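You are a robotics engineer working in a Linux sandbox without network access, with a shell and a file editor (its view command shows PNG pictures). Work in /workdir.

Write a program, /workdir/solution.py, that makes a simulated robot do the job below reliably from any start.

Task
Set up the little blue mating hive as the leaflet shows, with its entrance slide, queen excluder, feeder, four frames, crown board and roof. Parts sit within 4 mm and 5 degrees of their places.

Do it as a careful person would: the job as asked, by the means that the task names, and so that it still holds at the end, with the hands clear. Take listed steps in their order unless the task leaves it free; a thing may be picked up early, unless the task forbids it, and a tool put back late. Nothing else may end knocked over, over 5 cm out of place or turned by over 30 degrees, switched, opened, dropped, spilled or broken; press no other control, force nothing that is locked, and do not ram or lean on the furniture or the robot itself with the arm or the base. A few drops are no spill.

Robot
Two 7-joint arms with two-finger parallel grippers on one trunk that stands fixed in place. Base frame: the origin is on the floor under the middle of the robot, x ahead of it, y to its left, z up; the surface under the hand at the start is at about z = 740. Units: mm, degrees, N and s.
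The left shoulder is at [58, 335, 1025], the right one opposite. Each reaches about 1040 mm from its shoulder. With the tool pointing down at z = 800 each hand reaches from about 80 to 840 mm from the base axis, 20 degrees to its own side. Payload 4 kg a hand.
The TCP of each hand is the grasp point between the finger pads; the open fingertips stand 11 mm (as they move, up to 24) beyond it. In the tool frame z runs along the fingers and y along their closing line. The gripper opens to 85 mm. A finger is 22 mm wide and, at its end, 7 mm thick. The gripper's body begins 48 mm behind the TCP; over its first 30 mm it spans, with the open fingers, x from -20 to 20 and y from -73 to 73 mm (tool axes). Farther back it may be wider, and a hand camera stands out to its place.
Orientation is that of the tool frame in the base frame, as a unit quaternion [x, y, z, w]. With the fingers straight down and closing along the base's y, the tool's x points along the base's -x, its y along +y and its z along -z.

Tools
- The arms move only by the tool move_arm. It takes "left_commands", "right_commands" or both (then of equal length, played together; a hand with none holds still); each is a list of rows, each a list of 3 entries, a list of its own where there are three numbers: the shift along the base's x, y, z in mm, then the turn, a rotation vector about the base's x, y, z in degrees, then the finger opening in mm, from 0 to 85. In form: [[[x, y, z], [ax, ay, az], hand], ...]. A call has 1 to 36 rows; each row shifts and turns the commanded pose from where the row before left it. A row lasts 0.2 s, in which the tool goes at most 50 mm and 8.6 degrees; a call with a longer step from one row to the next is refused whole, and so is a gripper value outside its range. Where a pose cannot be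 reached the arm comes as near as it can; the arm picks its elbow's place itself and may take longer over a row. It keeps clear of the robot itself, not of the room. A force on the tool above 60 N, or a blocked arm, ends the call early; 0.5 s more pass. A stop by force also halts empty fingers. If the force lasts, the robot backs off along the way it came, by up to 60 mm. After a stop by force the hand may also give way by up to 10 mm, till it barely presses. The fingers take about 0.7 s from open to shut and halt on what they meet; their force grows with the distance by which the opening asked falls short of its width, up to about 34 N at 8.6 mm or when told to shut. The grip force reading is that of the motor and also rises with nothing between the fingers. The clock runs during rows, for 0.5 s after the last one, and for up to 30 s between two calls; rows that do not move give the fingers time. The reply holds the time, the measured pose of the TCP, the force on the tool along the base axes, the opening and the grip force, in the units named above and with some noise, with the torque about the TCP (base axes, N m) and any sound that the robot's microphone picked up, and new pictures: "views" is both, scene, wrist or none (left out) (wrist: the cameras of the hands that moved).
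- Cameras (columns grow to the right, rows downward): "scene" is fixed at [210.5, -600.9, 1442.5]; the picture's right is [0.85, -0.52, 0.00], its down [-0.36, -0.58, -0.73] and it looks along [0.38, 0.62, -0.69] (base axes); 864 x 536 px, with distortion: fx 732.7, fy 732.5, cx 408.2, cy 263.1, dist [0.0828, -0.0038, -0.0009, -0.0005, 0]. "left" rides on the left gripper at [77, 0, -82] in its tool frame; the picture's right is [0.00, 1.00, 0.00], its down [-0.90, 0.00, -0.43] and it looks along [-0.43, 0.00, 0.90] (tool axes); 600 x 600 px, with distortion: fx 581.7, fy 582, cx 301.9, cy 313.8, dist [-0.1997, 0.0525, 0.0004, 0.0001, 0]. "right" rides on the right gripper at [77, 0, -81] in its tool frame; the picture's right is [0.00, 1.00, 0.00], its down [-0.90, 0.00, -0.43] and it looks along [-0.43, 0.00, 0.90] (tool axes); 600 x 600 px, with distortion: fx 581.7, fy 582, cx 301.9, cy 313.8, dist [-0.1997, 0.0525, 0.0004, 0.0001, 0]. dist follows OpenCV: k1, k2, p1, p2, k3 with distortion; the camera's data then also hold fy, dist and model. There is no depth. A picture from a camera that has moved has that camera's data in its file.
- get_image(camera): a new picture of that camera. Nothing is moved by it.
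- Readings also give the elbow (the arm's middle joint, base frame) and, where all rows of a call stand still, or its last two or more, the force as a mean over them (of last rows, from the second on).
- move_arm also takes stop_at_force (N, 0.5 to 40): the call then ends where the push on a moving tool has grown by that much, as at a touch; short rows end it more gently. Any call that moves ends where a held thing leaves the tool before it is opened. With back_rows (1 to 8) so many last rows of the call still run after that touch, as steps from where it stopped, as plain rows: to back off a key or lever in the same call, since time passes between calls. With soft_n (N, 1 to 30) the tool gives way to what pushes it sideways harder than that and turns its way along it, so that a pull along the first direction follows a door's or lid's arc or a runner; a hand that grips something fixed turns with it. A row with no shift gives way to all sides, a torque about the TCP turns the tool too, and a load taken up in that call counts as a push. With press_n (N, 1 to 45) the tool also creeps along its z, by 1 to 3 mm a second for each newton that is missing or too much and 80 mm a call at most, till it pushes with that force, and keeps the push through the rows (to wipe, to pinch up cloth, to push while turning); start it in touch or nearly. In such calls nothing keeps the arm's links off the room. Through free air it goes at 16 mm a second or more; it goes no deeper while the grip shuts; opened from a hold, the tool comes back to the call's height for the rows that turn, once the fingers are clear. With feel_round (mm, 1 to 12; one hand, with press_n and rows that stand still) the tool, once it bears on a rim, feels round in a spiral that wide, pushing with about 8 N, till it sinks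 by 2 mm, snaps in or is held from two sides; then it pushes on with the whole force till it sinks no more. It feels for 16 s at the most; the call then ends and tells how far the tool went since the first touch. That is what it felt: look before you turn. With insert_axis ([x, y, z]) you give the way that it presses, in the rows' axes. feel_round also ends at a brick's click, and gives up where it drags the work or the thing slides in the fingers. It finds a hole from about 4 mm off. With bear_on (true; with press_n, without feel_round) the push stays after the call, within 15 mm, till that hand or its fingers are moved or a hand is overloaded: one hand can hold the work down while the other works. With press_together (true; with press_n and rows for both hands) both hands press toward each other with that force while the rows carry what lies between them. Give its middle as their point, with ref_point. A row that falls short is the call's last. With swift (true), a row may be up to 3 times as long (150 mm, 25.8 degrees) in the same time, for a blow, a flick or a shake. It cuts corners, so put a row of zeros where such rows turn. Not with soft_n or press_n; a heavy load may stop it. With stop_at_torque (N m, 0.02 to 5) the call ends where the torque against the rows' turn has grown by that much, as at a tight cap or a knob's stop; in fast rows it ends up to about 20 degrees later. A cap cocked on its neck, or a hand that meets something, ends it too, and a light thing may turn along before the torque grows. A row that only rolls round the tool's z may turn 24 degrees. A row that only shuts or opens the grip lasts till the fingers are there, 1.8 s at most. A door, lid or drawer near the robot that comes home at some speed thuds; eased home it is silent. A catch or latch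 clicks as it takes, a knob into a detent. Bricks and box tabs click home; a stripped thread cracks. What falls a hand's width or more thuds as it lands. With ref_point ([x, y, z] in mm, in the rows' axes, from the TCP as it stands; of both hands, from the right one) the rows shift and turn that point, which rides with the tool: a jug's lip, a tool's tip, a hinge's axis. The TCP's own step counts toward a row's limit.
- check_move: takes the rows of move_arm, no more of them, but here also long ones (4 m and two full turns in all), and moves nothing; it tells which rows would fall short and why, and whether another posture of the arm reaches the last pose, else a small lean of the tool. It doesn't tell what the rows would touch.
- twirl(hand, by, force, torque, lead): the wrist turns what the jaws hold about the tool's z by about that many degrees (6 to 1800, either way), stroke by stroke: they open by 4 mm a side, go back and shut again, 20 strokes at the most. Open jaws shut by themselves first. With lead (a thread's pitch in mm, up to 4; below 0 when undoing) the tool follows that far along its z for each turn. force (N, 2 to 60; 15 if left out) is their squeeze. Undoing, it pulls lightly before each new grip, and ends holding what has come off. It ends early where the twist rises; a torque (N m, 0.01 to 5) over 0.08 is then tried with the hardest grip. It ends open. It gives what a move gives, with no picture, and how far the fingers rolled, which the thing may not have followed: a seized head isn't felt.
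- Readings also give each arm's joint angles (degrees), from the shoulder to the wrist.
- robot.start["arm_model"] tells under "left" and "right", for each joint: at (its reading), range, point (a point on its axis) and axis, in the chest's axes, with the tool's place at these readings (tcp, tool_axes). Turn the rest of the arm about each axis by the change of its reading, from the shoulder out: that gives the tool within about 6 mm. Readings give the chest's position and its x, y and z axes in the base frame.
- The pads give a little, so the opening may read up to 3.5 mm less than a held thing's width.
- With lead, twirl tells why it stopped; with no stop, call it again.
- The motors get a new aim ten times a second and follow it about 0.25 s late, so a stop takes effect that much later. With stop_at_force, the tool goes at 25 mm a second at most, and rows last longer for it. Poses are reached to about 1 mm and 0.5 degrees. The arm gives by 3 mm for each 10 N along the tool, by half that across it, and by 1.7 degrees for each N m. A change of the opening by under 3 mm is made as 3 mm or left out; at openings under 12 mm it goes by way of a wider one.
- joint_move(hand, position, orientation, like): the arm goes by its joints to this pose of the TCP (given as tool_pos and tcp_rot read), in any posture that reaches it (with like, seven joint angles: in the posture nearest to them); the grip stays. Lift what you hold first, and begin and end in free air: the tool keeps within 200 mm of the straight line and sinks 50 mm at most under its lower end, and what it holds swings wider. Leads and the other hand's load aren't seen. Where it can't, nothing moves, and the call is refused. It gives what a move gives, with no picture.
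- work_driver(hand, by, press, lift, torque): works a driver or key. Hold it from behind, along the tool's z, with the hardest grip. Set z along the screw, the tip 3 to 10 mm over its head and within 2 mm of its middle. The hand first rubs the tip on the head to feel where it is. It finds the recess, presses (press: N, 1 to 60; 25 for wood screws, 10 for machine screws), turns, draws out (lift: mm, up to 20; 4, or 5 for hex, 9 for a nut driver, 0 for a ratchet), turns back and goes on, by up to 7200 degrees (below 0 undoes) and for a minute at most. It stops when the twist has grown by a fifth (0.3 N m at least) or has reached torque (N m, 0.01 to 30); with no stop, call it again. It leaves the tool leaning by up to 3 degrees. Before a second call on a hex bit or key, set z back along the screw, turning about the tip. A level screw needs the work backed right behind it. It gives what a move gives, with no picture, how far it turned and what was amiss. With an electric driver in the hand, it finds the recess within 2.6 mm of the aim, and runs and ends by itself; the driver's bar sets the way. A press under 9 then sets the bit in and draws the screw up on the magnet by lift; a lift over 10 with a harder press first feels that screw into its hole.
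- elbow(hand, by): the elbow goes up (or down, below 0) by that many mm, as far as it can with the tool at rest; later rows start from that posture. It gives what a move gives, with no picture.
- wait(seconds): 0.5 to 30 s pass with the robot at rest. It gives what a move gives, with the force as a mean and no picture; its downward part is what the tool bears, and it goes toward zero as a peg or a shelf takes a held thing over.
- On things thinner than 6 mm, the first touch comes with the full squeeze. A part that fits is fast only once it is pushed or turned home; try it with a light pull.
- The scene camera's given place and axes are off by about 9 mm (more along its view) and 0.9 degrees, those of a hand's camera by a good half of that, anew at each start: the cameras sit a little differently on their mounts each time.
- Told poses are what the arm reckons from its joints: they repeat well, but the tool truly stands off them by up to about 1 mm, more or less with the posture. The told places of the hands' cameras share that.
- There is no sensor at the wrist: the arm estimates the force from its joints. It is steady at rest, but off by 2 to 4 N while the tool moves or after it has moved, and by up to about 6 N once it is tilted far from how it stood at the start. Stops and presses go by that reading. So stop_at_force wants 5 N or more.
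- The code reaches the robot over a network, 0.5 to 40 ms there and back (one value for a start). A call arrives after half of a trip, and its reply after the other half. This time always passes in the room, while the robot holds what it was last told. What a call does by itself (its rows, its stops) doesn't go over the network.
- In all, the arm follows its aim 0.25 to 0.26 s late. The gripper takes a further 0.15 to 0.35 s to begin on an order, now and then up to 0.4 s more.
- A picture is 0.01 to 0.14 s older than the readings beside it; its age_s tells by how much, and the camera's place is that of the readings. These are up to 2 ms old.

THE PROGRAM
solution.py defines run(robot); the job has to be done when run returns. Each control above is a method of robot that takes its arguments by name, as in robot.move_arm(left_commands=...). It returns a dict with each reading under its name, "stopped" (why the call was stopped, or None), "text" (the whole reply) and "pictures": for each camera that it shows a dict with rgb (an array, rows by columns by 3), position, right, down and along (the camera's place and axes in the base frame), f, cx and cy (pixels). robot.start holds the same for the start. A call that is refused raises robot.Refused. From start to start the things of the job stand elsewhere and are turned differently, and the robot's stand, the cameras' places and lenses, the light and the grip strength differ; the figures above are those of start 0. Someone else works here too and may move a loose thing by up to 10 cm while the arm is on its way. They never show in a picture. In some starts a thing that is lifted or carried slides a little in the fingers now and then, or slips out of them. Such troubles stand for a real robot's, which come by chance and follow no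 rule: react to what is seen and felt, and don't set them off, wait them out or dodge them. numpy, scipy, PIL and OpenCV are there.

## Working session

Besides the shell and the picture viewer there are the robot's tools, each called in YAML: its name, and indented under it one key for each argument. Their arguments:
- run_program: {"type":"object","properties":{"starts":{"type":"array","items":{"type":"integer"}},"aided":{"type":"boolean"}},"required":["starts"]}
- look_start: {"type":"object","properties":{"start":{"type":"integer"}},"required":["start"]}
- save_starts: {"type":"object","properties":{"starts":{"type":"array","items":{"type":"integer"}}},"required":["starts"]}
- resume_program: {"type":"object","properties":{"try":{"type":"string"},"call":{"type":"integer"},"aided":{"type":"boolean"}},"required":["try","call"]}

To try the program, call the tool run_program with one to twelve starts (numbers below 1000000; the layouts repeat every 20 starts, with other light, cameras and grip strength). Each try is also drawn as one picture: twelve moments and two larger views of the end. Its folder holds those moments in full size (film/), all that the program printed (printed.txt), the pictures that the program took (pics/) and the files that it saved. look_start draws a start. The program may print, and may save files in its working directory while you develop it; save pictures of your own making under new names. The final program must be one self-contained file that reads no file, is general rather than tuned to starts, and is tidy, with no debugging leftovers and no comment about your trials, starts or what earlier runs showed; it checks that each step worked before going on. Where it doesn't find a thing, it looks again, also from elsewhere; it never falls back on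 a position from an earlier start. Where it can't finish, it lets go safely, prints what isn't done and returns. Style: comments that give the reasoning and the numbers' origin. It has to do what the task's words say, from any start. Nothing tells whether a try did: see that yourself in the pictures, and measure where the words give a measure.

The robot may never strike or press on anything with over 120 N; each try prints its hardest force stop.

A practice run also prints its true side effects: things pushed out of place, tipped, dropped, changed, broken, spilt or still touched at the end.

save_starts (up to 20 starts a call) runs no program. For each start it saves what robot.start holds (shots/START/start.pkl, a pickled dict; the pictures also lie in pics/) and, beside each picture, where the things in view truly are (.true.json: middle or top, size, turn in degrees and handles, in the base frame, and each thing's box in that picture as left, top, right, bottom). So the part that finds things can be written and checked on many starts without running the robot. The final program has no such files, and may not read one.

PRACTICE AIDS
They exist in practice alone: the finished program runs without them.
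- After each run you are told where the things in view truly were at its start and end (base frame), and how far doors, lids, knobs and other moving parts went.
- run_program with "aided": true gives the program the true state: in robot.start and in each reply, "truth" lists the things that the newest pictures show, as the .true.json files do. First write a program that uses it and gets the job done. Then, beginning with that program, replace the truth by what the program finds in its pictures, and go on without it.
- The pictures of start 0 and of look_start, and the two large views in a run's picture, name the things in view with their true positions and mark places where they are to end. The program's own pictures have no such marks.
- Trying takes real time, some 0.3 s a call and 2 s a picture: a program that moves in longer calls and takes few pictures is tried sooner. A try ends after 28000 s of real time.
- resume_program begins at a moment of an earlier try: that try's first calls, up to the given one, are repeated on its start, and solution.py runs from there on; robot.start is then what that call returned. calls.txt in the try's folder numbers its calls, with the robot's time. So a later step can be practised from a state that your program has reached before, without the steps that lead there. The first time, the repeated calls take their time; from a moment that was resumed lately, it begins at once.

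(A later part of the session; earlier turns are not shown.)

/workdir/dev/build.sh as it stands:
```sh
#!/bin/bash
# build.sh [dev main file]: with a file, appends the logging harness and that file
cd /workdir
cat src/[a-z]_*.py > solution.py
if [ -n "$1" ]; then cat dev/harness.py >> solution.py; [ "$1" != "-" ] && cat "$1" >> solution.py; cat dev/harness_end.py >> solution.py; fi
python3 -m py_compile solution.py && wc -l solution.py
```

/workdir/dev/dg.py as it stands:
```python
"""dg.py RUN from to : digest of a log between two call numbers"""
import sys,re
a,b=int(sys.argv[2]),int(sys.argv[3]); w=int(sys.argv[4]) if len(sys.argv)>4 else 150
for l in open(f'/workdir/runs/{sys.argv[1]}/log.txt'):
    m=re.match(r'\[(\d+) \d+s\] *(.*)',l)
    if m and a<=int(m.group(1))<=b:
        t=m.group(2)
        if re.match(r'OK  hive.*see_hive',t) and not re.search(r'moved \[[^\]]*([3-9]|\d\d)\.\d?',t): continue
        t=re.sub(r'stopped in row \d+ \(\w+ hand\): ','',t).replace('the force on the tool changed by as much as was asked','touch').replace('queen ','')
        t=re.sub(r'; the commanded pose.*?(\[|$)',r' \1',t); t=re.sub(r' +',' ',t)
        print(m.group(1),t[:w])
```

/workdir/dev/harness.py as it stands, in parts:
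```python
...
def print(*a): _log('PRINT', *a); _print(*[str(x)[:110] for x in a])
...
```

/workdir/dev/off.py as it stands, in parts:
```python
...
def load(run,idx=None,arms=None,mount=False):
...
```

run_program:
  starts: [90,81,83,85,86,87,88,89,91,92,93,94]

```text
start 90: the program ran to its end; ended at 626 s after 373 calls; force stops 0; side effects: none; picture: runs/031_start90/film.png
truly, at the start (base frame, mm): mating hive middle [592.0, -39.0, 801.0], turned -96.0 degrees; entrance slide middle [624.0, -463.0, 749.0], turned -166.0 degrees; queen excluder middle [723.0, -421.0, 796.0], turned -88.0 degrees; fondant feeder middle [565.0, -256.0, 796.0], turned -51.0 degrees; foundation frame middle [715.0, -210.0, 792.0], turned -88.0 degrees; foundation frame middle [717.0, -260.0, 792.0], turned -88.0 degrees; foundation frame middle [719.0, -310.0, 792.0], turned -88.0 degrees; foundation frame middle [721.0, -360.0, 792.0], turned -88.0 degrees; crown board middle [562.0, 248.0, 759.0], turned -84.0 degrees; hive roof middle [718.0, 264.0, 781.0], turned -84.0 degrees; mating hive parts board middle [647.0, 257.0, 744.0], turned -84.0 degrees; mating hive fittings board middle [654.0, -318.0, 758.0], turned -88.0 degrees
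truly, at the end (base frame, mm): mating hive middle [665.0, -20.0, 801.0], turned -90.0 degrees; entrance slide middle [607.0, 25.0, 787.0], turned -90.0 degrees; hive roof middle [675.0, -20.0, 871.0], turned -90.0 degrees; mating hive fittings board middle [654.0, -318.0, 758.0], turned -88.0 degrees; mating hive parts board middle [647.0, 257.0, 744.0], turned -84.0 degrees
The hive is set up.

start 81: the program ran to its end; ended at 753 s after 429 calls; force stops 0; side effects: none; picture: runs/031_start81/film.png
truly, at the start (base frame, mm): mating hive middle [581.0, 148.0, 801.0], turned 98.0 degrees; entrance slide middle [431.0, -289.0, 747.0], turned -79.0 degrees; queen excluder middle [623.0, -286.0, 796.0], turned -88.0 degrees; fondant feeder middle [491.0, -98.0, 796.0], turned -151.0 degrees; foundation frame middle [618.0, -75.0, 792.0], turned -88.0 degrees; foundation frame middle [619.0, -125.0, 792.0], turned -88.0 degrees; foundation frame middle [620.0, -175.0, 792.0], turned -88.0 degrees; foundation frame middle [622.0, -225.0, 792.0], turned -88.0 degrees; crown board middle [456.0, 448.0, 759.0], turned -95.0 degrees; hive roof middle [613.0, 434.0, 781.0], turned -95.0 degrees; mating hive fittings board middle [556.0, -182.0, 758.0], turned -88.0 degrees; mating hive parts board middle [541.0, 441.0, 744.0], turned -95.0 degrees
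truly, at the end (base frame, mm): mating hive middle [530.0, 101.0, 801.0], turned -89.0 degrees; entrance slide middle [472.0, 146.0, 787.0], turned -89.0 degrees; hive roof middle [542.0, 101.0, 871.0], turned -89.0 degrees; mating hive parts board middle [541.0, 441.0, 744.0], turned -95.0 degrees; mating hive fittings board middle [556.0, -182.0, 758.0], turned -89.0 degrees
The frame did not go home: None
Trying again: the left arm was stopped: stopped in row 6 (left hand): the held thing left the tool; the comman
The hive is set up.

start 83: the program ran to its end; ended at 616 s after 361 calls; force stops 0; side effects: none; picture: runs/031_start83/film.png
truly, at the start (base frame, mm): mating hive middle [526.0, 26.0, 801.0], turned 162.0 degrees; entrance slide middle [446.0, -264.0, 752.0], turned 32.0 degrees; queen excluder middle [546.0, -380.0, 796.0], turned -94.0 degrees; fondant feeder middle [396.0, -172.0, 796.0], turned 73.0 degrees; foundation frame middle [561.0, -169.0, 792.0], turned -94.0 degrees; foundation frame middle [557.0, -219.0, 792.0], turned -94.0 degrees; foundation frame middle [554.0, -269.0, 792.0], turned -94.0 degrees; foundation frame middle [551.0, -319.0, 792.0], turned -94.0 degrees; crown board middle [412.0, 330.0, 759.0], turned -83.0 degrees; hive roof middle [568.0, 348.0, 781.0], turned -83.0 degrees; mating hive fittings board middle [489.0, -269.0, 758.0], turned -94.0 degrees; mating hive parts board middle [496.0, 340.0, 744.0], turned -83.0 degrees
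truly, at the end (base frame, mm): mating hive middle [518.0, 18.0, 801.0], turned -90.0 degrees; hive roof middle [529.0, 17.0, 871.0], turned -90.0 degrees; mating hive parts board middle [496.0, 340.0, 744.0], turned -83.0 degrees; mating hive fittings board middle [489.0, -269.0, 758.0], turned -94.0 degrees
The hive is set up.

start 85: the program ran to its end; ended at 600 s after 363 calls; force stops 0; side effects: none; picture: runs/031_start85/film.png
truly, at the start (base frame, mm): mating hive middle [456.0, 0.0, 801.0], turned -34.0 degrees; entrance slide middle [420.0, -326.0, 752.0], turned -46.0 degrees; queen excluder middle [510.0, -421.0, 796.0], turned -90.0 degrees; fondant feeder middle [400.0, -186.0, 796.0], turned -34.0 degrees; foundation frame middle [510.0, -210.0, 792.0], turned -90.0 degrees; foundation frame middle [510.0, -260.0, 792.0], turned -90.0 degrees; foundation frame middle [510.0, -310.0, 792.0], turned -90.0 degrees; foundation frame middle [510.0, -360.0, 792.0], turned -90.0 degrees; crown board middle [359.0, 285.0, 759.0], turned -92.0 degrees; hive roof middle [516.0, 280.0, 781.0], turned -92.0 degrees; mating hive fittings board middle [445.0, -315.0, 758.0], turned -90.0 degrees; mating hive parts board middle [444.0, 282.0, 744.0], turned -92.0 degrees; mating hive leaflet middle [784.0, -14.0, 873.0], turned -99.0 degrees
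truly, at the end (base frame, mm): mating hive middle [504.0, -4.0, 801.0], turned -91.0 degrees; entrance slide middle [447.0, 40.0, 787.0], turned -91.0 degrees; hive roof middle [515.0, -6.0, 871.0], turned -91.0 degrees; mating hive fittings board middle [445.0, -316.0, 758.0], turned -90.0 degrees; mating hive parts board middle [444.0, 282.0, 744.0], turned -92.0 degrees
The hive is set up.

start 86: the program ran to its end; ended at 659 s after 369 calls; force stops 0; side effects: none; picture: runs/031_start86/film.png
truly, at the start (base frame, mm): mating hive middle [567.0, -38.0, 801.0], turned -90.0 degrees; entrance slide middle [467.0, -341.0, 752.0], turned -70.0 degrees; queen excluder middle [560.0, -421.0, 796.0], turned -90.0 degrees; fondant feeder middle [454.0, -209.0, 796.0], turned -90.0 degrees; foundation frame middle [560.0, -210.0, 792.0], turned -90.0 degrees; foundation frame middle [560.0, -260.0, 792.0], turned -90.0 degrees; foundation frame middle [560.0, -310.0, 792.0], turned -90.0 degrees; foundation frame middle [560.0, -360.0, 792.0], turned -90.0 degrees; crown board middle [398.0, 254.0, 759.0], turned -84.0 degrees; hive roof middle [555.0, 269.0, 781.0], turned -84.0 degrees; mating hive fittings board middle [495.0, -315.0, 758.0], turned -90.0 degrees; mating hive parts board middle [483.0, 262.0, 744.0], turned -84.0 degrees
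truly, at the end (base frame, mm): mating hive middle [523.0, -16.0, 801.0], turned -89.0 degrees; hive roof middle [534.0, -17.0, 871.0], turned -88.0 degrees; mating hive fittings board middle [495.0, -315.0, 758.0], turned -90.0 degrees; mating hive parts board middle [483.0, 262.0, 744.0], turned -84.0 degrees
The hive is set up.

start 87: the program ran to its end; ended at 611 s after 371 calls; force stops 0; side effects: none; picture: runs/031_start87/film.png
truly, at the start (base frame, mm): mating hive middle [513.0, 27.0, 801.0], turned -133.0 degrees; entrance slide middle [440.0, -313.0, 761.0], turned -26.0 degrees; queen excluder middle [609.0, -364.0, 796.0], turned -87.0 degrees; fondant feeder middle [497.0, -219.0, 796.0], turned 13.0 degrees; foundation frame middle [597.0, -155.0, 792.0], turned -87.0 degrees; foundation frame middle [600.0, -205.0, 792.0], turned -87.0 degrees; foundation frame middle [603.0, -255.0, 792.0], turned -87.0 degrees; foundation frame middle [606.0, -305.0, 792.0], turned -87.0 degrees; crown board middle [465.0, 346.0, 759.0], turned -100.0 degrees; hive roof middle [619.0, 318.0, 781.0], turned -100.0 degrees; mating hive fittings board middle [538.0, -264.0, 758.0], turned -87.0 degrees; mating hive parts board middle [548.0, 331.0, 744.0], turned -100.0 degrees
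truly, at the end (base frame, mm): mating hive middle [566.0, 15.0, 801.0], turned -91.0 degrees; entrance slide middle [509.0, 61.0, 787.0], turned -91.0 degrees; hive roof middle [577.0, 14.0, 871.0], turned -91.0 degrees; mating hive parts board middle [548.0, 331.0, 744.0], turned -100.0 degrees; mating hive fittings board middle [538.0, -263.0, 758.0], turned -86.0 degrees
The hive is set up.

start 88: the program ran to its end; ended at 613 s after 377 calls; force stops 0; side effects: none; picture: runs/031_start88/film.png
truly, at the start (base frame, mm): mating hive middle [666.0, 86.0, 801.0], turned -17.0 degrees; entrance slide middle [487.0, -305.0, 752.0], turned 94.0 degrees; queen excluder middle [637.0, -303.0, 796.0], turned -95.0 degrees; fondant feeder middle [537.0, -133.0, 796.0], turned 53.0 degrees; foundation frame middle [654.0, -93.0, 792.0], turned -95.0 degrees; foundation frame middle [650.0, -142.0, 792.0], turned -95.0 degrees; foundation frame middle [646.0, -192.0, 792.0], turned -95.0 degrees; foundation frame middle [642.0, -242.0, 792.0], turned -95.0 degrees; crown board middle [498.0, 373.0, 759.0], turned -87.0 degrees; hive roof middle [655.0, 381.0, 781.0], turned -87.0 degrees; mating hive fittings board middle [581.0, -192.0, 758.0], turned -95.0 degrees; mating hive parts board middle [583.0, 377.0, 744.0], turned -87.0 degrees
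truly, at the end (base frame, mm): mating hive middle [566.0, 77.0, 801.0], turned -89.0 degrees; entrance slide middle [508.0, 122.0, 787.0], turned -89.0 degrees; hive roof middle [578.0, 77.0, 871.0], turned -89.0 degrees; mating hive parts board middle [583.0, 377.0, 744.0], turned -87.0 degrees
The hive is set up.

start 89: the program ran to its end; ended at 790 s after 463 calls; force stops 0; side effects: none; picture: runs/031_start89/film.png
truly, at the start (base frame, mm): mating hive middle [552.0, -106.0, 801.0], turned -159.0 degrees; entrance slide middle [513.0, -395.0, 752.0], turned 67.0 degrees; queen excluder middle [614.0, -477.0, 796.0], turned -89.0 degrees; fondant feeder middle [498.0, -312.0, 796.0], turned 47.0 degrees; foundation frame middle [611.0, -266.0, 792.0], turned -89.0 degrees; foundation frame middle [611.0, -316.0, 792.0], turned -89.0 degrees; foundation frame middle [612.0, -366.0, 792.0], turned -89.0 degrees; foundation frame middle [613.0, -416.0, 792.0], turned -89.0 degrees; crown board middle [453.0, 241.0, 759.0], turned -96.0 degrees; hive roof middle [609.0, 226.0, 781.0], turned -96.0 degrees; mating hive fittings board middle [547.0, -372.0, 758.0], turned -89.0 degrees; mating hive parts board middle [537.0, 233.0, 744.0], turned -96.0 degrees; mating hive leaflet middle [867.0, -80.0, 873.0], turned -107.0 degrees
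truly, at the end (base frame, mm): mating hive middle [578.0, -48.0, 801.0], turned -90.0 degrees; hive roof middle [589.0, -49.0, 871.0], turned -91.0 degrees; mating hive fittings board middle [547.0, -372.0, 758.0], turned -89.0 degrees; mating hive parts board middle [537.0, 233.0, 744.0], turned -96.0 degrees
Trying again: the left arm was stopped: stopped in row 20 (left hand): the held thing left the tool; the comma
Trying again: the grip on the crown board failed: stopped in row 3 (left hand): the force on the tool changed 
The hive is set up.

start 91: the program ran to its end; ended at 664 s after 399 calls; force stops 0; side effects: none; picture: runs/031_start91/film.png
truly, at the start (base frame, mm): mating hive middle [458.0, 22.0, 801.0], turned -136.0 degrees; entrance slide middle [482.0, -255.0, 752.0], turned -38.0 degrees; queen excluder middle [560.0, -371.0, 796.0], turned -90.0 degrees; fondant feeder middle [422.0, -191.0, 796.0], turned 93.0 degrees; foundation frame middle [560.0, -160.0, 792.0], turned -90.0 degrees; foundation frame middle [560.0, -210.0, 792.0], turned -90.0 degrees; foundation frame middle [560.0, -260.0, 792.0], turned -90.0 degrees; foundation frame middle [560.0, -310.0, 792.0], turned -90.0 degrees; crown board middle [404.0, 320.0, 759.0], turned -87.0 degrees; hive roof middle [560.0, 329.0, 781.0], turned -87.0 degrees; mating hive parts board middle [488.0, 325.0, 744.0], turned -87.0 degrees; mating hive fittings board middle [495.0, -265.0, 758.0], turned -90.0 degrees; mating hive leaflet middle [827.0, -67.0, 873.0], turned -73.0 degrees
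truly, at the end (base frame, mm): mating hive middle [524.0, 20.0, 801.0], turned -90.0 degrees; entrance slide middle [466.0, 65.0, 787.0], turned -90.0 degrees; hive roof middle [534.0, 20.0, 871.0], turned -90.0 degrees; mating hive parts board middle [488.0, 325.0, 744.0], turned -87.0 degrees; mating hive fittings board middle [495.0, -265.0, 758.0], turned -90.0 degrees
The hive is set up.

start 92: the program ran to its end; ended at 787 s after 421 calls; force stops 0; side effects: none; picture: runs/031_start92/film.png
truly, at the start (base frame, mm): mating hive middle [654.0, 94.0, 801.0], turned 74.0 degrees; entrance slide middle [430.0, -302.0, 752.0], turned 47.0 degrees; queen excluder middle [595.0, -310.0, 796.0], turned -94.0 degrees; fondant feeder middle [484.0, -73.0, 796.0], turned 122.0 degrees; foundation frame middle [609.0, -99.0, 792.0], turned -94.0 degrees; foundation frame middle [605.0, -149.0, 792.0], turned -94.0 degrees; foundation frame middle [602.0, -199.0, 792.0], turned -94.0 degrees; foundation frame middle [599.0, -249.0, 792.0], turned -94.0 degrees; crown board middle [455.0, 380.0, 759.0], turned -91.0 degrees; hive roof middle [612.0, 376.0, 781.0], turned -91.0 degrees; mating hive fittings board middle [537.0, -200.0, 758.0], turned -94.0 degrees; mating hive parts board middle [540.0, 378.0, 744.0], turned -91.0 degrees
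truly, at the end (base frame, mm): mating hive middle [594.0, 99.0, 801.0], turned -89.0 degrees; hive roof middle [605.0, 97.0, 871.0], turned -89.0 degrees; mating hive parts board middle [540.0, 378.0, 744.0], turned -91.0 degrees; mating hive fittings board middle [537.0, -200.0, 758.0], turned -94.0 degrees
Trying again: the left arm was stopped: stopped in row 8 (left hand): the held thing left the tool; the comman
The hive is set up.

start 93: the program ran to its end; ended at 602 s after 365 calls; force stops 0; side effects: none; picture: runs/031_start93/film.png
truly, at the start (base frame, mm): mating hive middle [543.0, 48.0, 801.0], turned -171.0 degrees; entrance slide middle [496.0, -300.0, 752.0], turned -48.0 degrees; queen excluder middle [588.0, -329.0, 796.0], turned -94.0 degrees; fondant feeder middle [500.0, -126.0, 796.0], turned -165.0 degrees; foundation frame middle [603.0, -118.0, 792.0], turned -94.0 degrees; foundation frame middle [599.0, -168.0, 792.0], turned -94.0 degrees; foundation frame middle [596.0, -218.0, 792.0], turned -94.0 degrees; foundation frame middle [592.0, -268.0, 792.0], turned -94.0 degrees; crown board middle [463.0, 366.0, 759.0], turned -88.0 degrees; hive roof middle [682.0, 334.0, 779.0], turned -86.0 degrees; mating hive fittings board middle [530.0, -218.0, 758.0], turned -94.0 degrees; mating hive parts board middle [548.0, 370.0, 744.0], turned -88.0 degrees; mating hive leaflet middle [878.0, 93.0, 873.0], turned -92.0 degrees
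truly, at the end (base frame, mm): mating hive middle [561.0, 67.0, 801.0], turned -90.0 degrees; entrance slide middle [503.0, 113.0, 787.0], turned -90.0 degrees; hive roof middle [571.0, 66.0, 871.0], turned -90.0 degrees; mating hive parts board middle [548.0, 370.0, 744.0], turned -88.0 degrees; mating hive fittings board middle [530.0, -218.0, 758.0], turned -94.0 degrees
The hive is set up.

start 94: the program ran to its end; ended at 600 s after 350 calls; force stops 0; side effects: none; picture: runs/031_start94/film.png
truly, at the start (base frame, mm): mating hive middle [659.0, 20.0, 801.0], turned -3.0 degrees; entrance slide middle [547.0, -323.0, 752.0], turned 49.0 degrees; queen excluder middle [648.0, -420.0, 796.0], turned -92.0 degrees; fondant feeder middle [512.0, -198.0, 796.0], turned 24.0 degrees; foundation frame middle [655.0, -209.0, 792.0], turned -92.0 degrees; foundation frame middle [653.0, -259.0, 792.0], turned -92.0 degrees; foundation frame middle [652.0, -309.0, 792.0], turned -92.0 degrees; foundation frame middle [650.0, -359.0, 792.0], turned -92.0 degrees; crown board middle [511.0, 299.0, 759.0], turned -97.0 degrees; hive roof middle [667.0, 278.0, 781.0], turned -97.0 degrees; mating hive fittings board middle [587.0, -312.0, 758.0], turned -92.0 degrees; mating hive parts board middle [595.0, 288.0, 744.0], turned -97.0 degrees
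truly, at the end (base frame, mm): hive roof middle [626.0, -7.0, 871.0], turned -90.0 degrees; mating hive fittings board middle [586.0, -313.0, 758.0], turned -92.0 degrees; mating hive parts board middle [595.0, 288.0, 744.0], turned -97.0 degrees
The hive is set up.
```

```bash
cd /workdir/dev; python3 ev.py 031; python3 dg.py 031_start81 0 1000 170 | grep -n -B14 -A22 "did not go home" | head -90; ls ../runs | tr '\n' ' '
```

```text
== 031_start81
  slid [97 281s]      entrance slide  [ 0.3 -3.5 -3.8] [-3.   1.  -0.5]
   [213 438s] PRINT The frame did not go home: None
  slid [285 528s]     frame  [ 0.7  0.5 -4.6] [ 0.1 -0.2 -0.3]
  SLIP [350 610s] S crown board dt 7 moved [ 18. -77.  97.] 0 ['go', 'travel', '_move'] stopped in row 6 (lef
   [427 740s] PRINT The hive is set up.
== 031_start83
  slid [96 246s]      entrance slide  [-1.2  3.7 -4.7] [ 1.3  0.3 -0.1]
  slid [140 309s]     queen excluder  [-0.5 -0.2 -4.1] [-0.3 -0.1 -0. ]
   [359 603s] PRINT The hive is set up.
== 031_start85
   [361 586s] PRINT The hive is set up.
== 031_start86
   [367 643s] PRINT The hive is set up.
== 031_start87
   [369 598s] PRINT The hive is set up.
== 031_start88
  slid [97 242s]      entrance slide  [-1.1 -2.6 -1.1] [-3.4  0.9 -0.2]
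  slid [263 459s]     frame  [-0.2 -0.1 -7.3] [ 0.2 -0.2 -0.2]
   [375 598s] PRINT The hive is set up.
== 031_start89
  SLIP [121 286s] S entrance slide dt 13 moved [11. -0. 34.] 0 ['go', 'travel', '_move'] stopped in row 20 (le
  slid [314 578s]     frame  [ 0.2  0.4 -5.1] [ 0.1 -0.1 -0.7]
   [378 657s] PRINT Trying again: the grip on the crown board failed: stopped in row 3 (left hand): the force on 
  slid [413 729s]     crown board  [-0.4 -0.9  0.3] [-0.6 -0.  -3.9]
   [461 776s] PRINT The hive is set up.
== 031_start90
  slid [357 600s]     roof  [ 3.7  0.6 -1.1] [-0.1 -0.2  0.1]
   [371 614s] PRINT The hive is set up.
== 031_start91
   [397 651s] PRINT The hive is set up.
== 031_start92
  SLIP [341 646s] S crown board dt 9 moved [ 34. -64. 118.] 0 ['go', 'travel', '_move'] stopped in row 8 (lef
   [419 774s] PRINT The hive is set up.
== 031_start93
   [363 589s] PRINT The hive is set up.
== 031_start94
   [348 586s] PRINT The hive is set up.
43-155 let_go excluder over seat 0.2 F [2.2 1. 4.2]
44-160 OK excluder (541.6 59.4 751.7 y-89.6 l0.2) 0.94/0.64 moved [-0.1 -0.8 -0.6] [-0. -0.4 -0.4] v40 check_seat
45-160 check_seat excluder SEATED=True [(array([-0.1, -0.4, -0.3]), array([ 0.1, -0.1, -0.6]))] 0.1cpu
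46-160 choose_grip feeder right grip[34] w10 at [ 0. 0. 93.2] z[0.0, 0.0, -1.0] lean 0 0.1cpu
47-162 OK feeder (491.5 -98.2 748.1 y28.8 l0.2) 0.93/0.58 moved [0.7 0.1 0.2] [ 0. -0. -0.3] v41 last_look
48-169 shut_on feeder opening 10.1 F[0.3 0. 1.5] 0.0cpu
49-174 OK feeder (542.4 27.5 865.3 y91.2 l0.3) 0.93/0.77 moved [-0.9 -0.4 -0. ] [-0.3 -0.1 0.1] v43 inhand
50-183 let_go feeder over seat 0.4 F [-0.3 0.5 2. ]
51-188 OK feeder (542.8 27.8 751.8 y91.1 l0.6) 0.90/0.51 moved [-0.8 0.7 -0.6] [ 0.6 0.4 -0.1] v45 check_seat
52-188 check_seat feeder SEATED=True [(array([-0.5, -0.5, -0.2]), array([0.3, 0.5, 0.1]))] 1.9cpu
53-188 choose_grip frame right grip[19] w16 at [ 0. -2. 100.6] z[0.0, 0.17, -0.98] lean 10 0.1cpu
54-190 OK frame (618.2 -75.0 747.3 y-88.4 l0.2) 0.93/0.98 moved [ 0.5 -0.2 -0. ] [ 0. -0. -0.] v46 last_look
55-198 shut_on frame opening 16.0 F[0.1 0.5 0.9] 0.0cpu
56-204 OK frame (539.7 173.4 864.8 y-89.1 l0.7) 0.95/0.98 moved [ 1. -0.2 -0. ] [-0.4 -0.4 -0.2] v48 inhand
57:213 PRINT The frame did not go home: None
58-217 OK frame (539.4 174.9 865.1 y-89.1 l0.6) 0.94/0.99 moved [ 0.2 -0.7 -0.5] [-0.1 -0.1 -0. ] v50 inhand
59-231 STOP right touch [ 0.4 -1.4 2.5] ['press_frame', 'feel_to', '_move']
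60-235 OK frame (539.7 176.1 761.6 y-88.5 l0.6) 0.94/0.85 moved [-0.6 -0.3 0.6] [ 0.1 -0.6 0.5] v52 check_seat
61-235 check_seat frame SEATED=True [(array([ 1. , -0.5, 0.6]), array([ 0.1, -0.6, 0.7]))] 0.1cpu
62-235 choose_grip frame right grip[11] w16 at [ 0. 2. 100.6] z[0.0, -0.17, -0.98] lean 10 0.0cpu
63-237 OK frame (619.7 -124.9 747.9 y-88.4 l0.2) 0.91/0.98 moved [ 0.5 -0. -0. ] [-0. -0. 0.] v53 last_look
64-245 shut_on frame opening 16.0 F[-0.1 0.5 0.9] 0.0cpu
65-250 OK frame (541.0 146.8 865.1 y90.7 l0.3) 0.94/1.00 moved [-0.5 -0. -0.9] [ 0.2 0.2 -0.2] v55 inhand
66-268 OK frame (540.6 147.5 762.1 y90.7 l0.6) 0.95/0.84 moved [1.2 0.4 1.1] [ 0.1 -0.6 -0.2] v57 check_seat
67-268 check_seat frame SEATED=True [(array([1.3, 0.4, 1.1]), array([ 0.1, -0.6, -0.2]))] 0.1cpu
68-268 choose_grip frame right grip[15] w16 at [ 0. 0. 100.8] z[0.0, 0.0, -1.0] lean 0 0.0cpu
69-270 swing_to right True 0.0cpu
70-272 OK frame (620.6 -175.1 747.2 y-88.3 l0.3) 0.91/0.97 moved [ 0.7 -0.9 -0.1] [ 0.1 -0.1 0.1] v58 last_look
71-280 shut_on frame opening 16.0 F[0.5 0.6 2. ] 0.0cpu
72-285 OK frame (540.8 113.9 861.5 y-89.5 l0.5) 0.93/0.97 moved [ 0.7 0.5 -4.6] [ 0.1 -0.2 -0.3] v60 inhand
73-290 OK frame (541.3 115.8 865.9 y-89.3 l0.4) 0.95/0.97 moved [-0.2 0.4 0.2] [-0.1 0. -0.1] v62 inhand
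74-304 STOP right touch [-0.3 -0.6 1. ] ['press_frame', 'feel_to', '_move']
75-308 OK frame (539.8 116.3 762.0 y-89.0 l0.8) 0.94/0.84 moved [-1.4 -1.5 1. ] [-0.2 0.7 0.2] v64 check_seat
76-308 check_seat frame SEATED=True [(array([-1.2, -1.3, 1. ]), array([-0.2, 0.7, 0.2]))] 0.2cpu
77-308 choose_grip frame right grip[15] w16 at [ 0. 0. 100.8] z[0.0, 0.0, -1.0] lean 0 0.1cpu
78-310 OK frame (620.9 -225.1 747.0 y-88.5 l0.1) 0.92/0.98 moved [ 0.5 -1.9 -0.2] [-0.1 0. -0.1] v65 last_look
79-318 shut_on frame opening 16.0 F[1.4 0.6 1.9] 0.0cpu
002_start1 003_start6 004_start6 005_start6 006_start6 007_start6 008_start6 009_start0 009_start1 009_start10 009_start13 009_start16 009_start17 009_start2 009_start7 009_start8 010_start0 011_start3 012_start3 013_start3 014_start3 014_start4 015_start3 015_start5 015_start6 015_start8 016_start0 016_start1 016_start10 016_start11 016_start12 016_start13 016_start14 016_start2 016_start4 016_start5 016_start7 016_start9 017_start9 018_start9 019_start9 020_start9 021_start1 021_start13 021_start15 021_start16 021_start17 021_start18 021_start19 021_start2 021_start3 021_start5 021_start6 021_start8 022_start20 022_start21 022_start22 022_start23 022_start24 022_start25 022_start26 022_start27 022_start28 022_start29 022_start30 022_start31 023_start32 023_start33 023_start34 023_start35 023_start36 023_start37 023_start38 023_start39 023_start40 023_start43 023_start47 023_start50 024_start52 024_start53 025_start52 025_start54 025_start55 025_start56 025_start57 025_start58 025_start59 025_start60 025_start61 025_start63 025_start67 025_start70 026_start1 026_start11 026_start12 026_start13 026_start14 026_start16 026_start2 026_start4 026_start5 026_start7 026_start8 026_start9 027_start2 028_start2 029_start2 030_start72 030_start73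 030_start74 030_start75 030_start76 030_start77 030_start78 030_start79 030_start80 030_start82 030_start84 030_start90 031_start81 031_start83 031_start85 031_start86 031_start87 031_start88 031_start89 031_start90 031_start91 031_start92 031_start93 031_start94 
```

View /workdir/runs/031_start81/film.png

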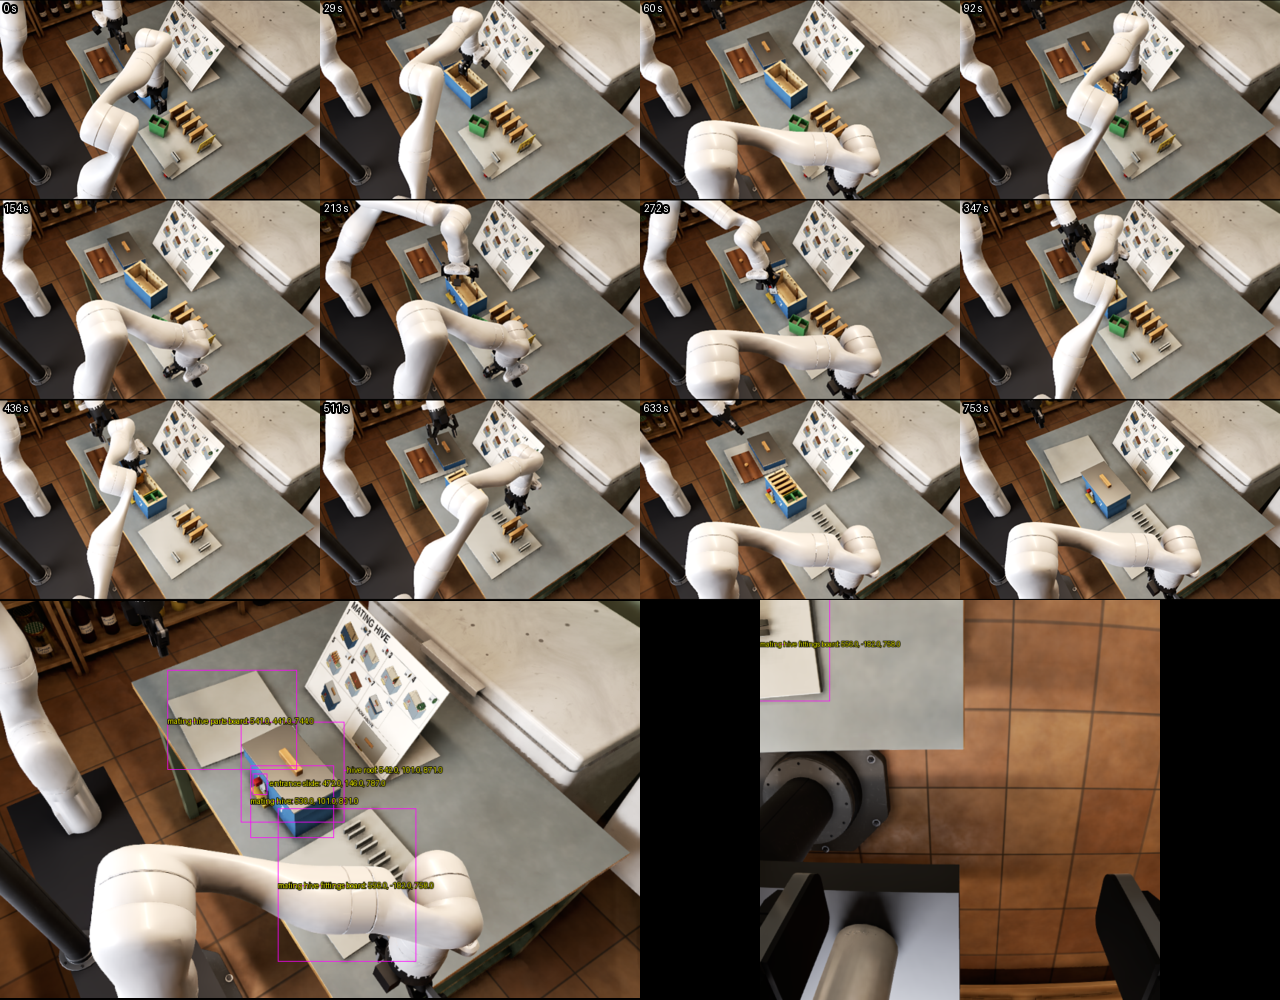

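```bash
cd /workdir/dev && cat > t74.py <<'EOF'
import pickle,glob,sys,numpy as np
for run in sorted(glob.glob('../runs/'+sys.argv[1]+'_*')):
    last={}
    for f in sorted(glob.glob(run+'/v*.pkl')):
        d=pickle.load(open(f,'rb')); t=d['truth']
        if not t: continue
        if len(sys.argv)>2: print(t); sys.exit()
        t=t if isinstance(t,list) else sum(t.values(),[])
        h=[x for x in t if x['name']=='mating hive']
        if not h: continue
        h=h[0]; yaw=np.radians(h['turn']); R=np.array([[np.cos(yaw),np.sin(yaw)],[-np.sin(yaw),np.cos(yaw)]])
        rows=[]
        for x in t:
            p=R@(np.array(x['middle'][:2])-h['middle'][:2])+(0,-11)
            if abs(p[0])<120 and abs(p[1])<80 and x is not h: rows.append((x['name'][-8:],*np.round(p,1).tolist(),round(x['middle'][2],1),round((x['turn']-h['turn']+90)%180-90,1)))
        if sum(d['seated'])>=8 and not d['seated'][-2]: 
            for r in rows: last[(r[0],round(r[1]/15))]=r
    print(run[8:],sorted(last.values(),key=lambda r:r[1]))
EOF
python3 t74.py 026 x | cut -c1-1500
```

```text
[{'name': 'mating hive', 'centre': [581.0, 148.0, 801.0], 'size': [216.0, 134.0, 122.0], 'yaw': 98.0, 'tilt': 0, 'foot_top_z': [740.0, 862.0]}, {'name': 'entrance slide', 'centre': [431.0, -289.0, 747.0], 'size': [40.0, 22.0, 70.0], 'yaw': -79.0, 'tilt': 78, 'foot_top_z': [729.0, 765.0]}, {'name': 'queen excluder', 'centre': [623.0, -286.0, 796.0], 'size': [3.0, 86.0, 97.0], 'yaw': -88.0, 'tilt': 1, 'foot_top_z': [748.0, 845.0]}, {'name': 'fondant feeder', 'centre': [491.0, -98.0, 796.0], 'size': [47.0, 85.0, 96.0], 'yaw': -151.0, 'tilt': 0, 'foot_top_z': [748.0, 844.0]}, {'name': 'foundation frame', 'centre': [618.0, -75.0, 792.0], 'size': [16.0, 100.0, 89.0], 'yaw': -88.0, 'tilt': 0, 'foot_top_z': [748.0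, 837.0]}, {'name': 'foundation frame', 'centre': [619.0, -125.0, 792.0], 'size': [16.0, 100.0, 89.0], 'yaw': -88.0, 'tilt': 0, 'foot_top_z': [748.0, 837.0]}, {'name': 'foundation frame', 'centre': [620.0, -175.0, 792.0], 'size': [16.0, 100.0, 89.0], 'yaw': -88.0, 'tilt': 0, 'foot_top_z': [748.0, 837.0]}, {'name': 'foundation frame', 'centre': [622.0, -225.0, 792.0], 'size': [16.0, 100.0, 89.0], 'yaw': -88.0, 'tilt': 0, 'foot_top_z': [748.0, 837.0]}, {'name': 'crown board', 'centre': [456.0, 448.0, 759.0], 'size': [216.0, 112.0, 23.0], 'yaw': -95.0, 'tilt': 0, 'foot_top_z': [748.0, 771.0]}, {'name': 'hive roof', 'centre': [613.0, 434.0, 781.0], 'size': [244.0, 140.0, 66.0], 'yaw': -95.0, 'tilt': 0, 'foot_top_z': [748.0, 814.0]}, {'name': 'mating hive parts board', 'centre': 
```

```bash
cd /workdir/dev && sed -i "s/'middle'/'centre'/g; s/'turn'/'yaw'/g; s/round((x\['yaw'\]-h\['yaw'\]+90)%180-90,1)))/round((x['yaw']-h['yaw']+90)%180-90,1),x['tilt']))/; s/sum(d\['seated'\])>=8/sum(d['seated'])>=3/" t74.py && python3 t74.py 026 | sed 's/), (/\n     /g' | head -120
```

```text
026_start1 [('wn board', -98.0, -34.0, 868.0, -4.0, 10
     'on frame', -76.0, -1.0, 806.0, 0.0, 0
     'ce slide', -45.0, -68.0, 787.0, 0.0, 2
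     'on frame', -45.0, 1.0, 806.0, 0.0, 0
     'on frame', -14.0, 1.0, 806.0, 0.0, 0
     'wn board', 0.0, 1.0, 863.0, 0.0, 0
     'on frame', 17.0, -0.0, 806.0, 1.0, 0
     'excluder', 40.0, 1.0, 800.0, 0.0, 0
     't feeder', 71.0, -0.0, 800.0, 0.0, 0)]
026_start11 [('on frame', -75.8, 0.3, 806.0, 0.0, 0
     'ce slide', -46.0, -68.2, 787.0, 0.0, 1
     'on frame', -44.8, 0.8, 806.0, 0.0, 0
     'on frame', -12.8, -0.8, 806.0, 0.0, 0
     'wn board', 1.2, 1.0, 863.0, 0.0, 0
     'on frame', 18.2, -0.3, 806.0, 0.0, 0
     'excluder', 40.2, 1.3, 800.0, 0.0, 0
     't feeder', 72.2, -0.3, 800.0, 0.0, 0)]
026_start12 [('on frame', -77.0, -1.0, 806.0, 0.0, 0
     'on frame', -46.0, 1.0, 806.0, 0.0, 0
     'ce slide', -45.0, -69.0, 787.0, 0.0, 2
     'on frame', -15.0, -1.0, 806.0, 0.0, 0
     'excluder', 40.0, -0.0, 800.0, 0.0, 0
     't feeder', 70.0, -0.0, 800.0, 0.0, 0
     'on frame', 72.0, 7.0, 861.0, 34.0, 94)]
026_start13 [('on frame', -76.0, 1.0, 806.0, 0.0, 0
     'on frame', -46.0, 1.0, 806.0, 0.0, 0
     'ce slide', -45.0, -68.0, 787.0, 0.0, 2
     'on frame', -14.0, 0.0, 806.0, 1.0, 0
     'wn board', 1.0, 1.0, 863.0, 0.0, 0
     'on frame', 17.0, 1.0, 806.0, 0.0, 0
     'excluder', 40.0, 1.0, 800.0, 0.0, 0
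     't feeder', 70.0, -0.0, 800.0, 0.0, 0)]
026_start14 []
026_start16 []
026_start2 []
026_start4 [('on frame', -77.2, -0.3, 806.0, 0.0, 0
     'on frame', -46.2, 0.2, 806.0, 0.0, 0
     'ce slide', -45.0, -69.8, 787.0, 0.0, 2
     'on frame', -15.2, -0.3, 806.0, 0.0, 0
     'wn board', -0.2, -0.0, 863.0, 0.0, 0
     'on frame', 16.8, -0.7, 806.0, 0.0, 0
     'excluder', 39.8, -0.3, 800.0, 0.0, 0
     't feeder', 70.8, 0.2, 800.0, 1.0, 0)]
026_start5 [('on frame', -77.0, 1.0, 806.0, 0.0, 0
     'ce slide', -46.0, -68.0, 787.0, 0.0, 1
     'on frame', -45.0, 0.0, 806.0, 0.0, 0
     'on frame', -14.0, 0.0, 806.0, 0.0, 0
     'wn board', 1.0, 1.0, 863.0, 0.0, 0
     'on frame', 17.0, -0.0, 806.0, 0.0, 0
     'excluder', 40.0, 1.0, 800.0, 0.0, 0
     't feeder', 71.0, 1.0, 800.0, 0.0, 0)]
026_start7 []
026_start8 []
026_start9 [('on frame', -76.0, 0.0, 806.0, 0.0, 0
     'on frame', -46.0, 1.0, 806.0, 0.0, 0
     'ce slide', -45.0, -68.0, 787.0, 0.0, 2
     'on frame', -14.0, 0.0, 806.0, 0.0, 0
     'wn board', 1.0, 1.0, 863.0, 0.0, 0
     'on frame', 17.0, -0.0, 806.0, 0.0, 0
     'excluder', 39.0, -0.0, 800.0, 0.0, 0
     't feeder', 70.0, -0.0, 800.0, 0.0, 0)]
```

```bash
cd /workdir && cat dev/m_drop.py && dev/build.sh dev/m_drop.py
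```

```text
DROPS = {'all': 3, 'entrance slide': (0.3, 1, 40, 420), 'queen excluder': (0.25, 1, 330, 560), 'feeder': (0.3, 1, 200, 380), 'frame': (0.3, 2, 280, 520), 'crown board': (0.6, 1, 60, 450), 'roof': (0.4, 1, 150, 480)}
2146 solution.py
```

```bash
cd /workdir && cat > dev/m_drop.py <<'EOF'

DROPS = {'all': 3, 'entrance slide': (0.3, 1, 20, 420), 'queen excluder': (0.5, 1, 60, 520), 'feeder': (0.35, 1, 30, 380), 'frame': (0.3, 2, 40, 500), 'crown board': (0.5, 1, 30, 450), 'roof': (0.5, 1, 30, 480)}
EOF
dev/build.sh dev/m_drop.py
```

```text
2146 solution.py
```

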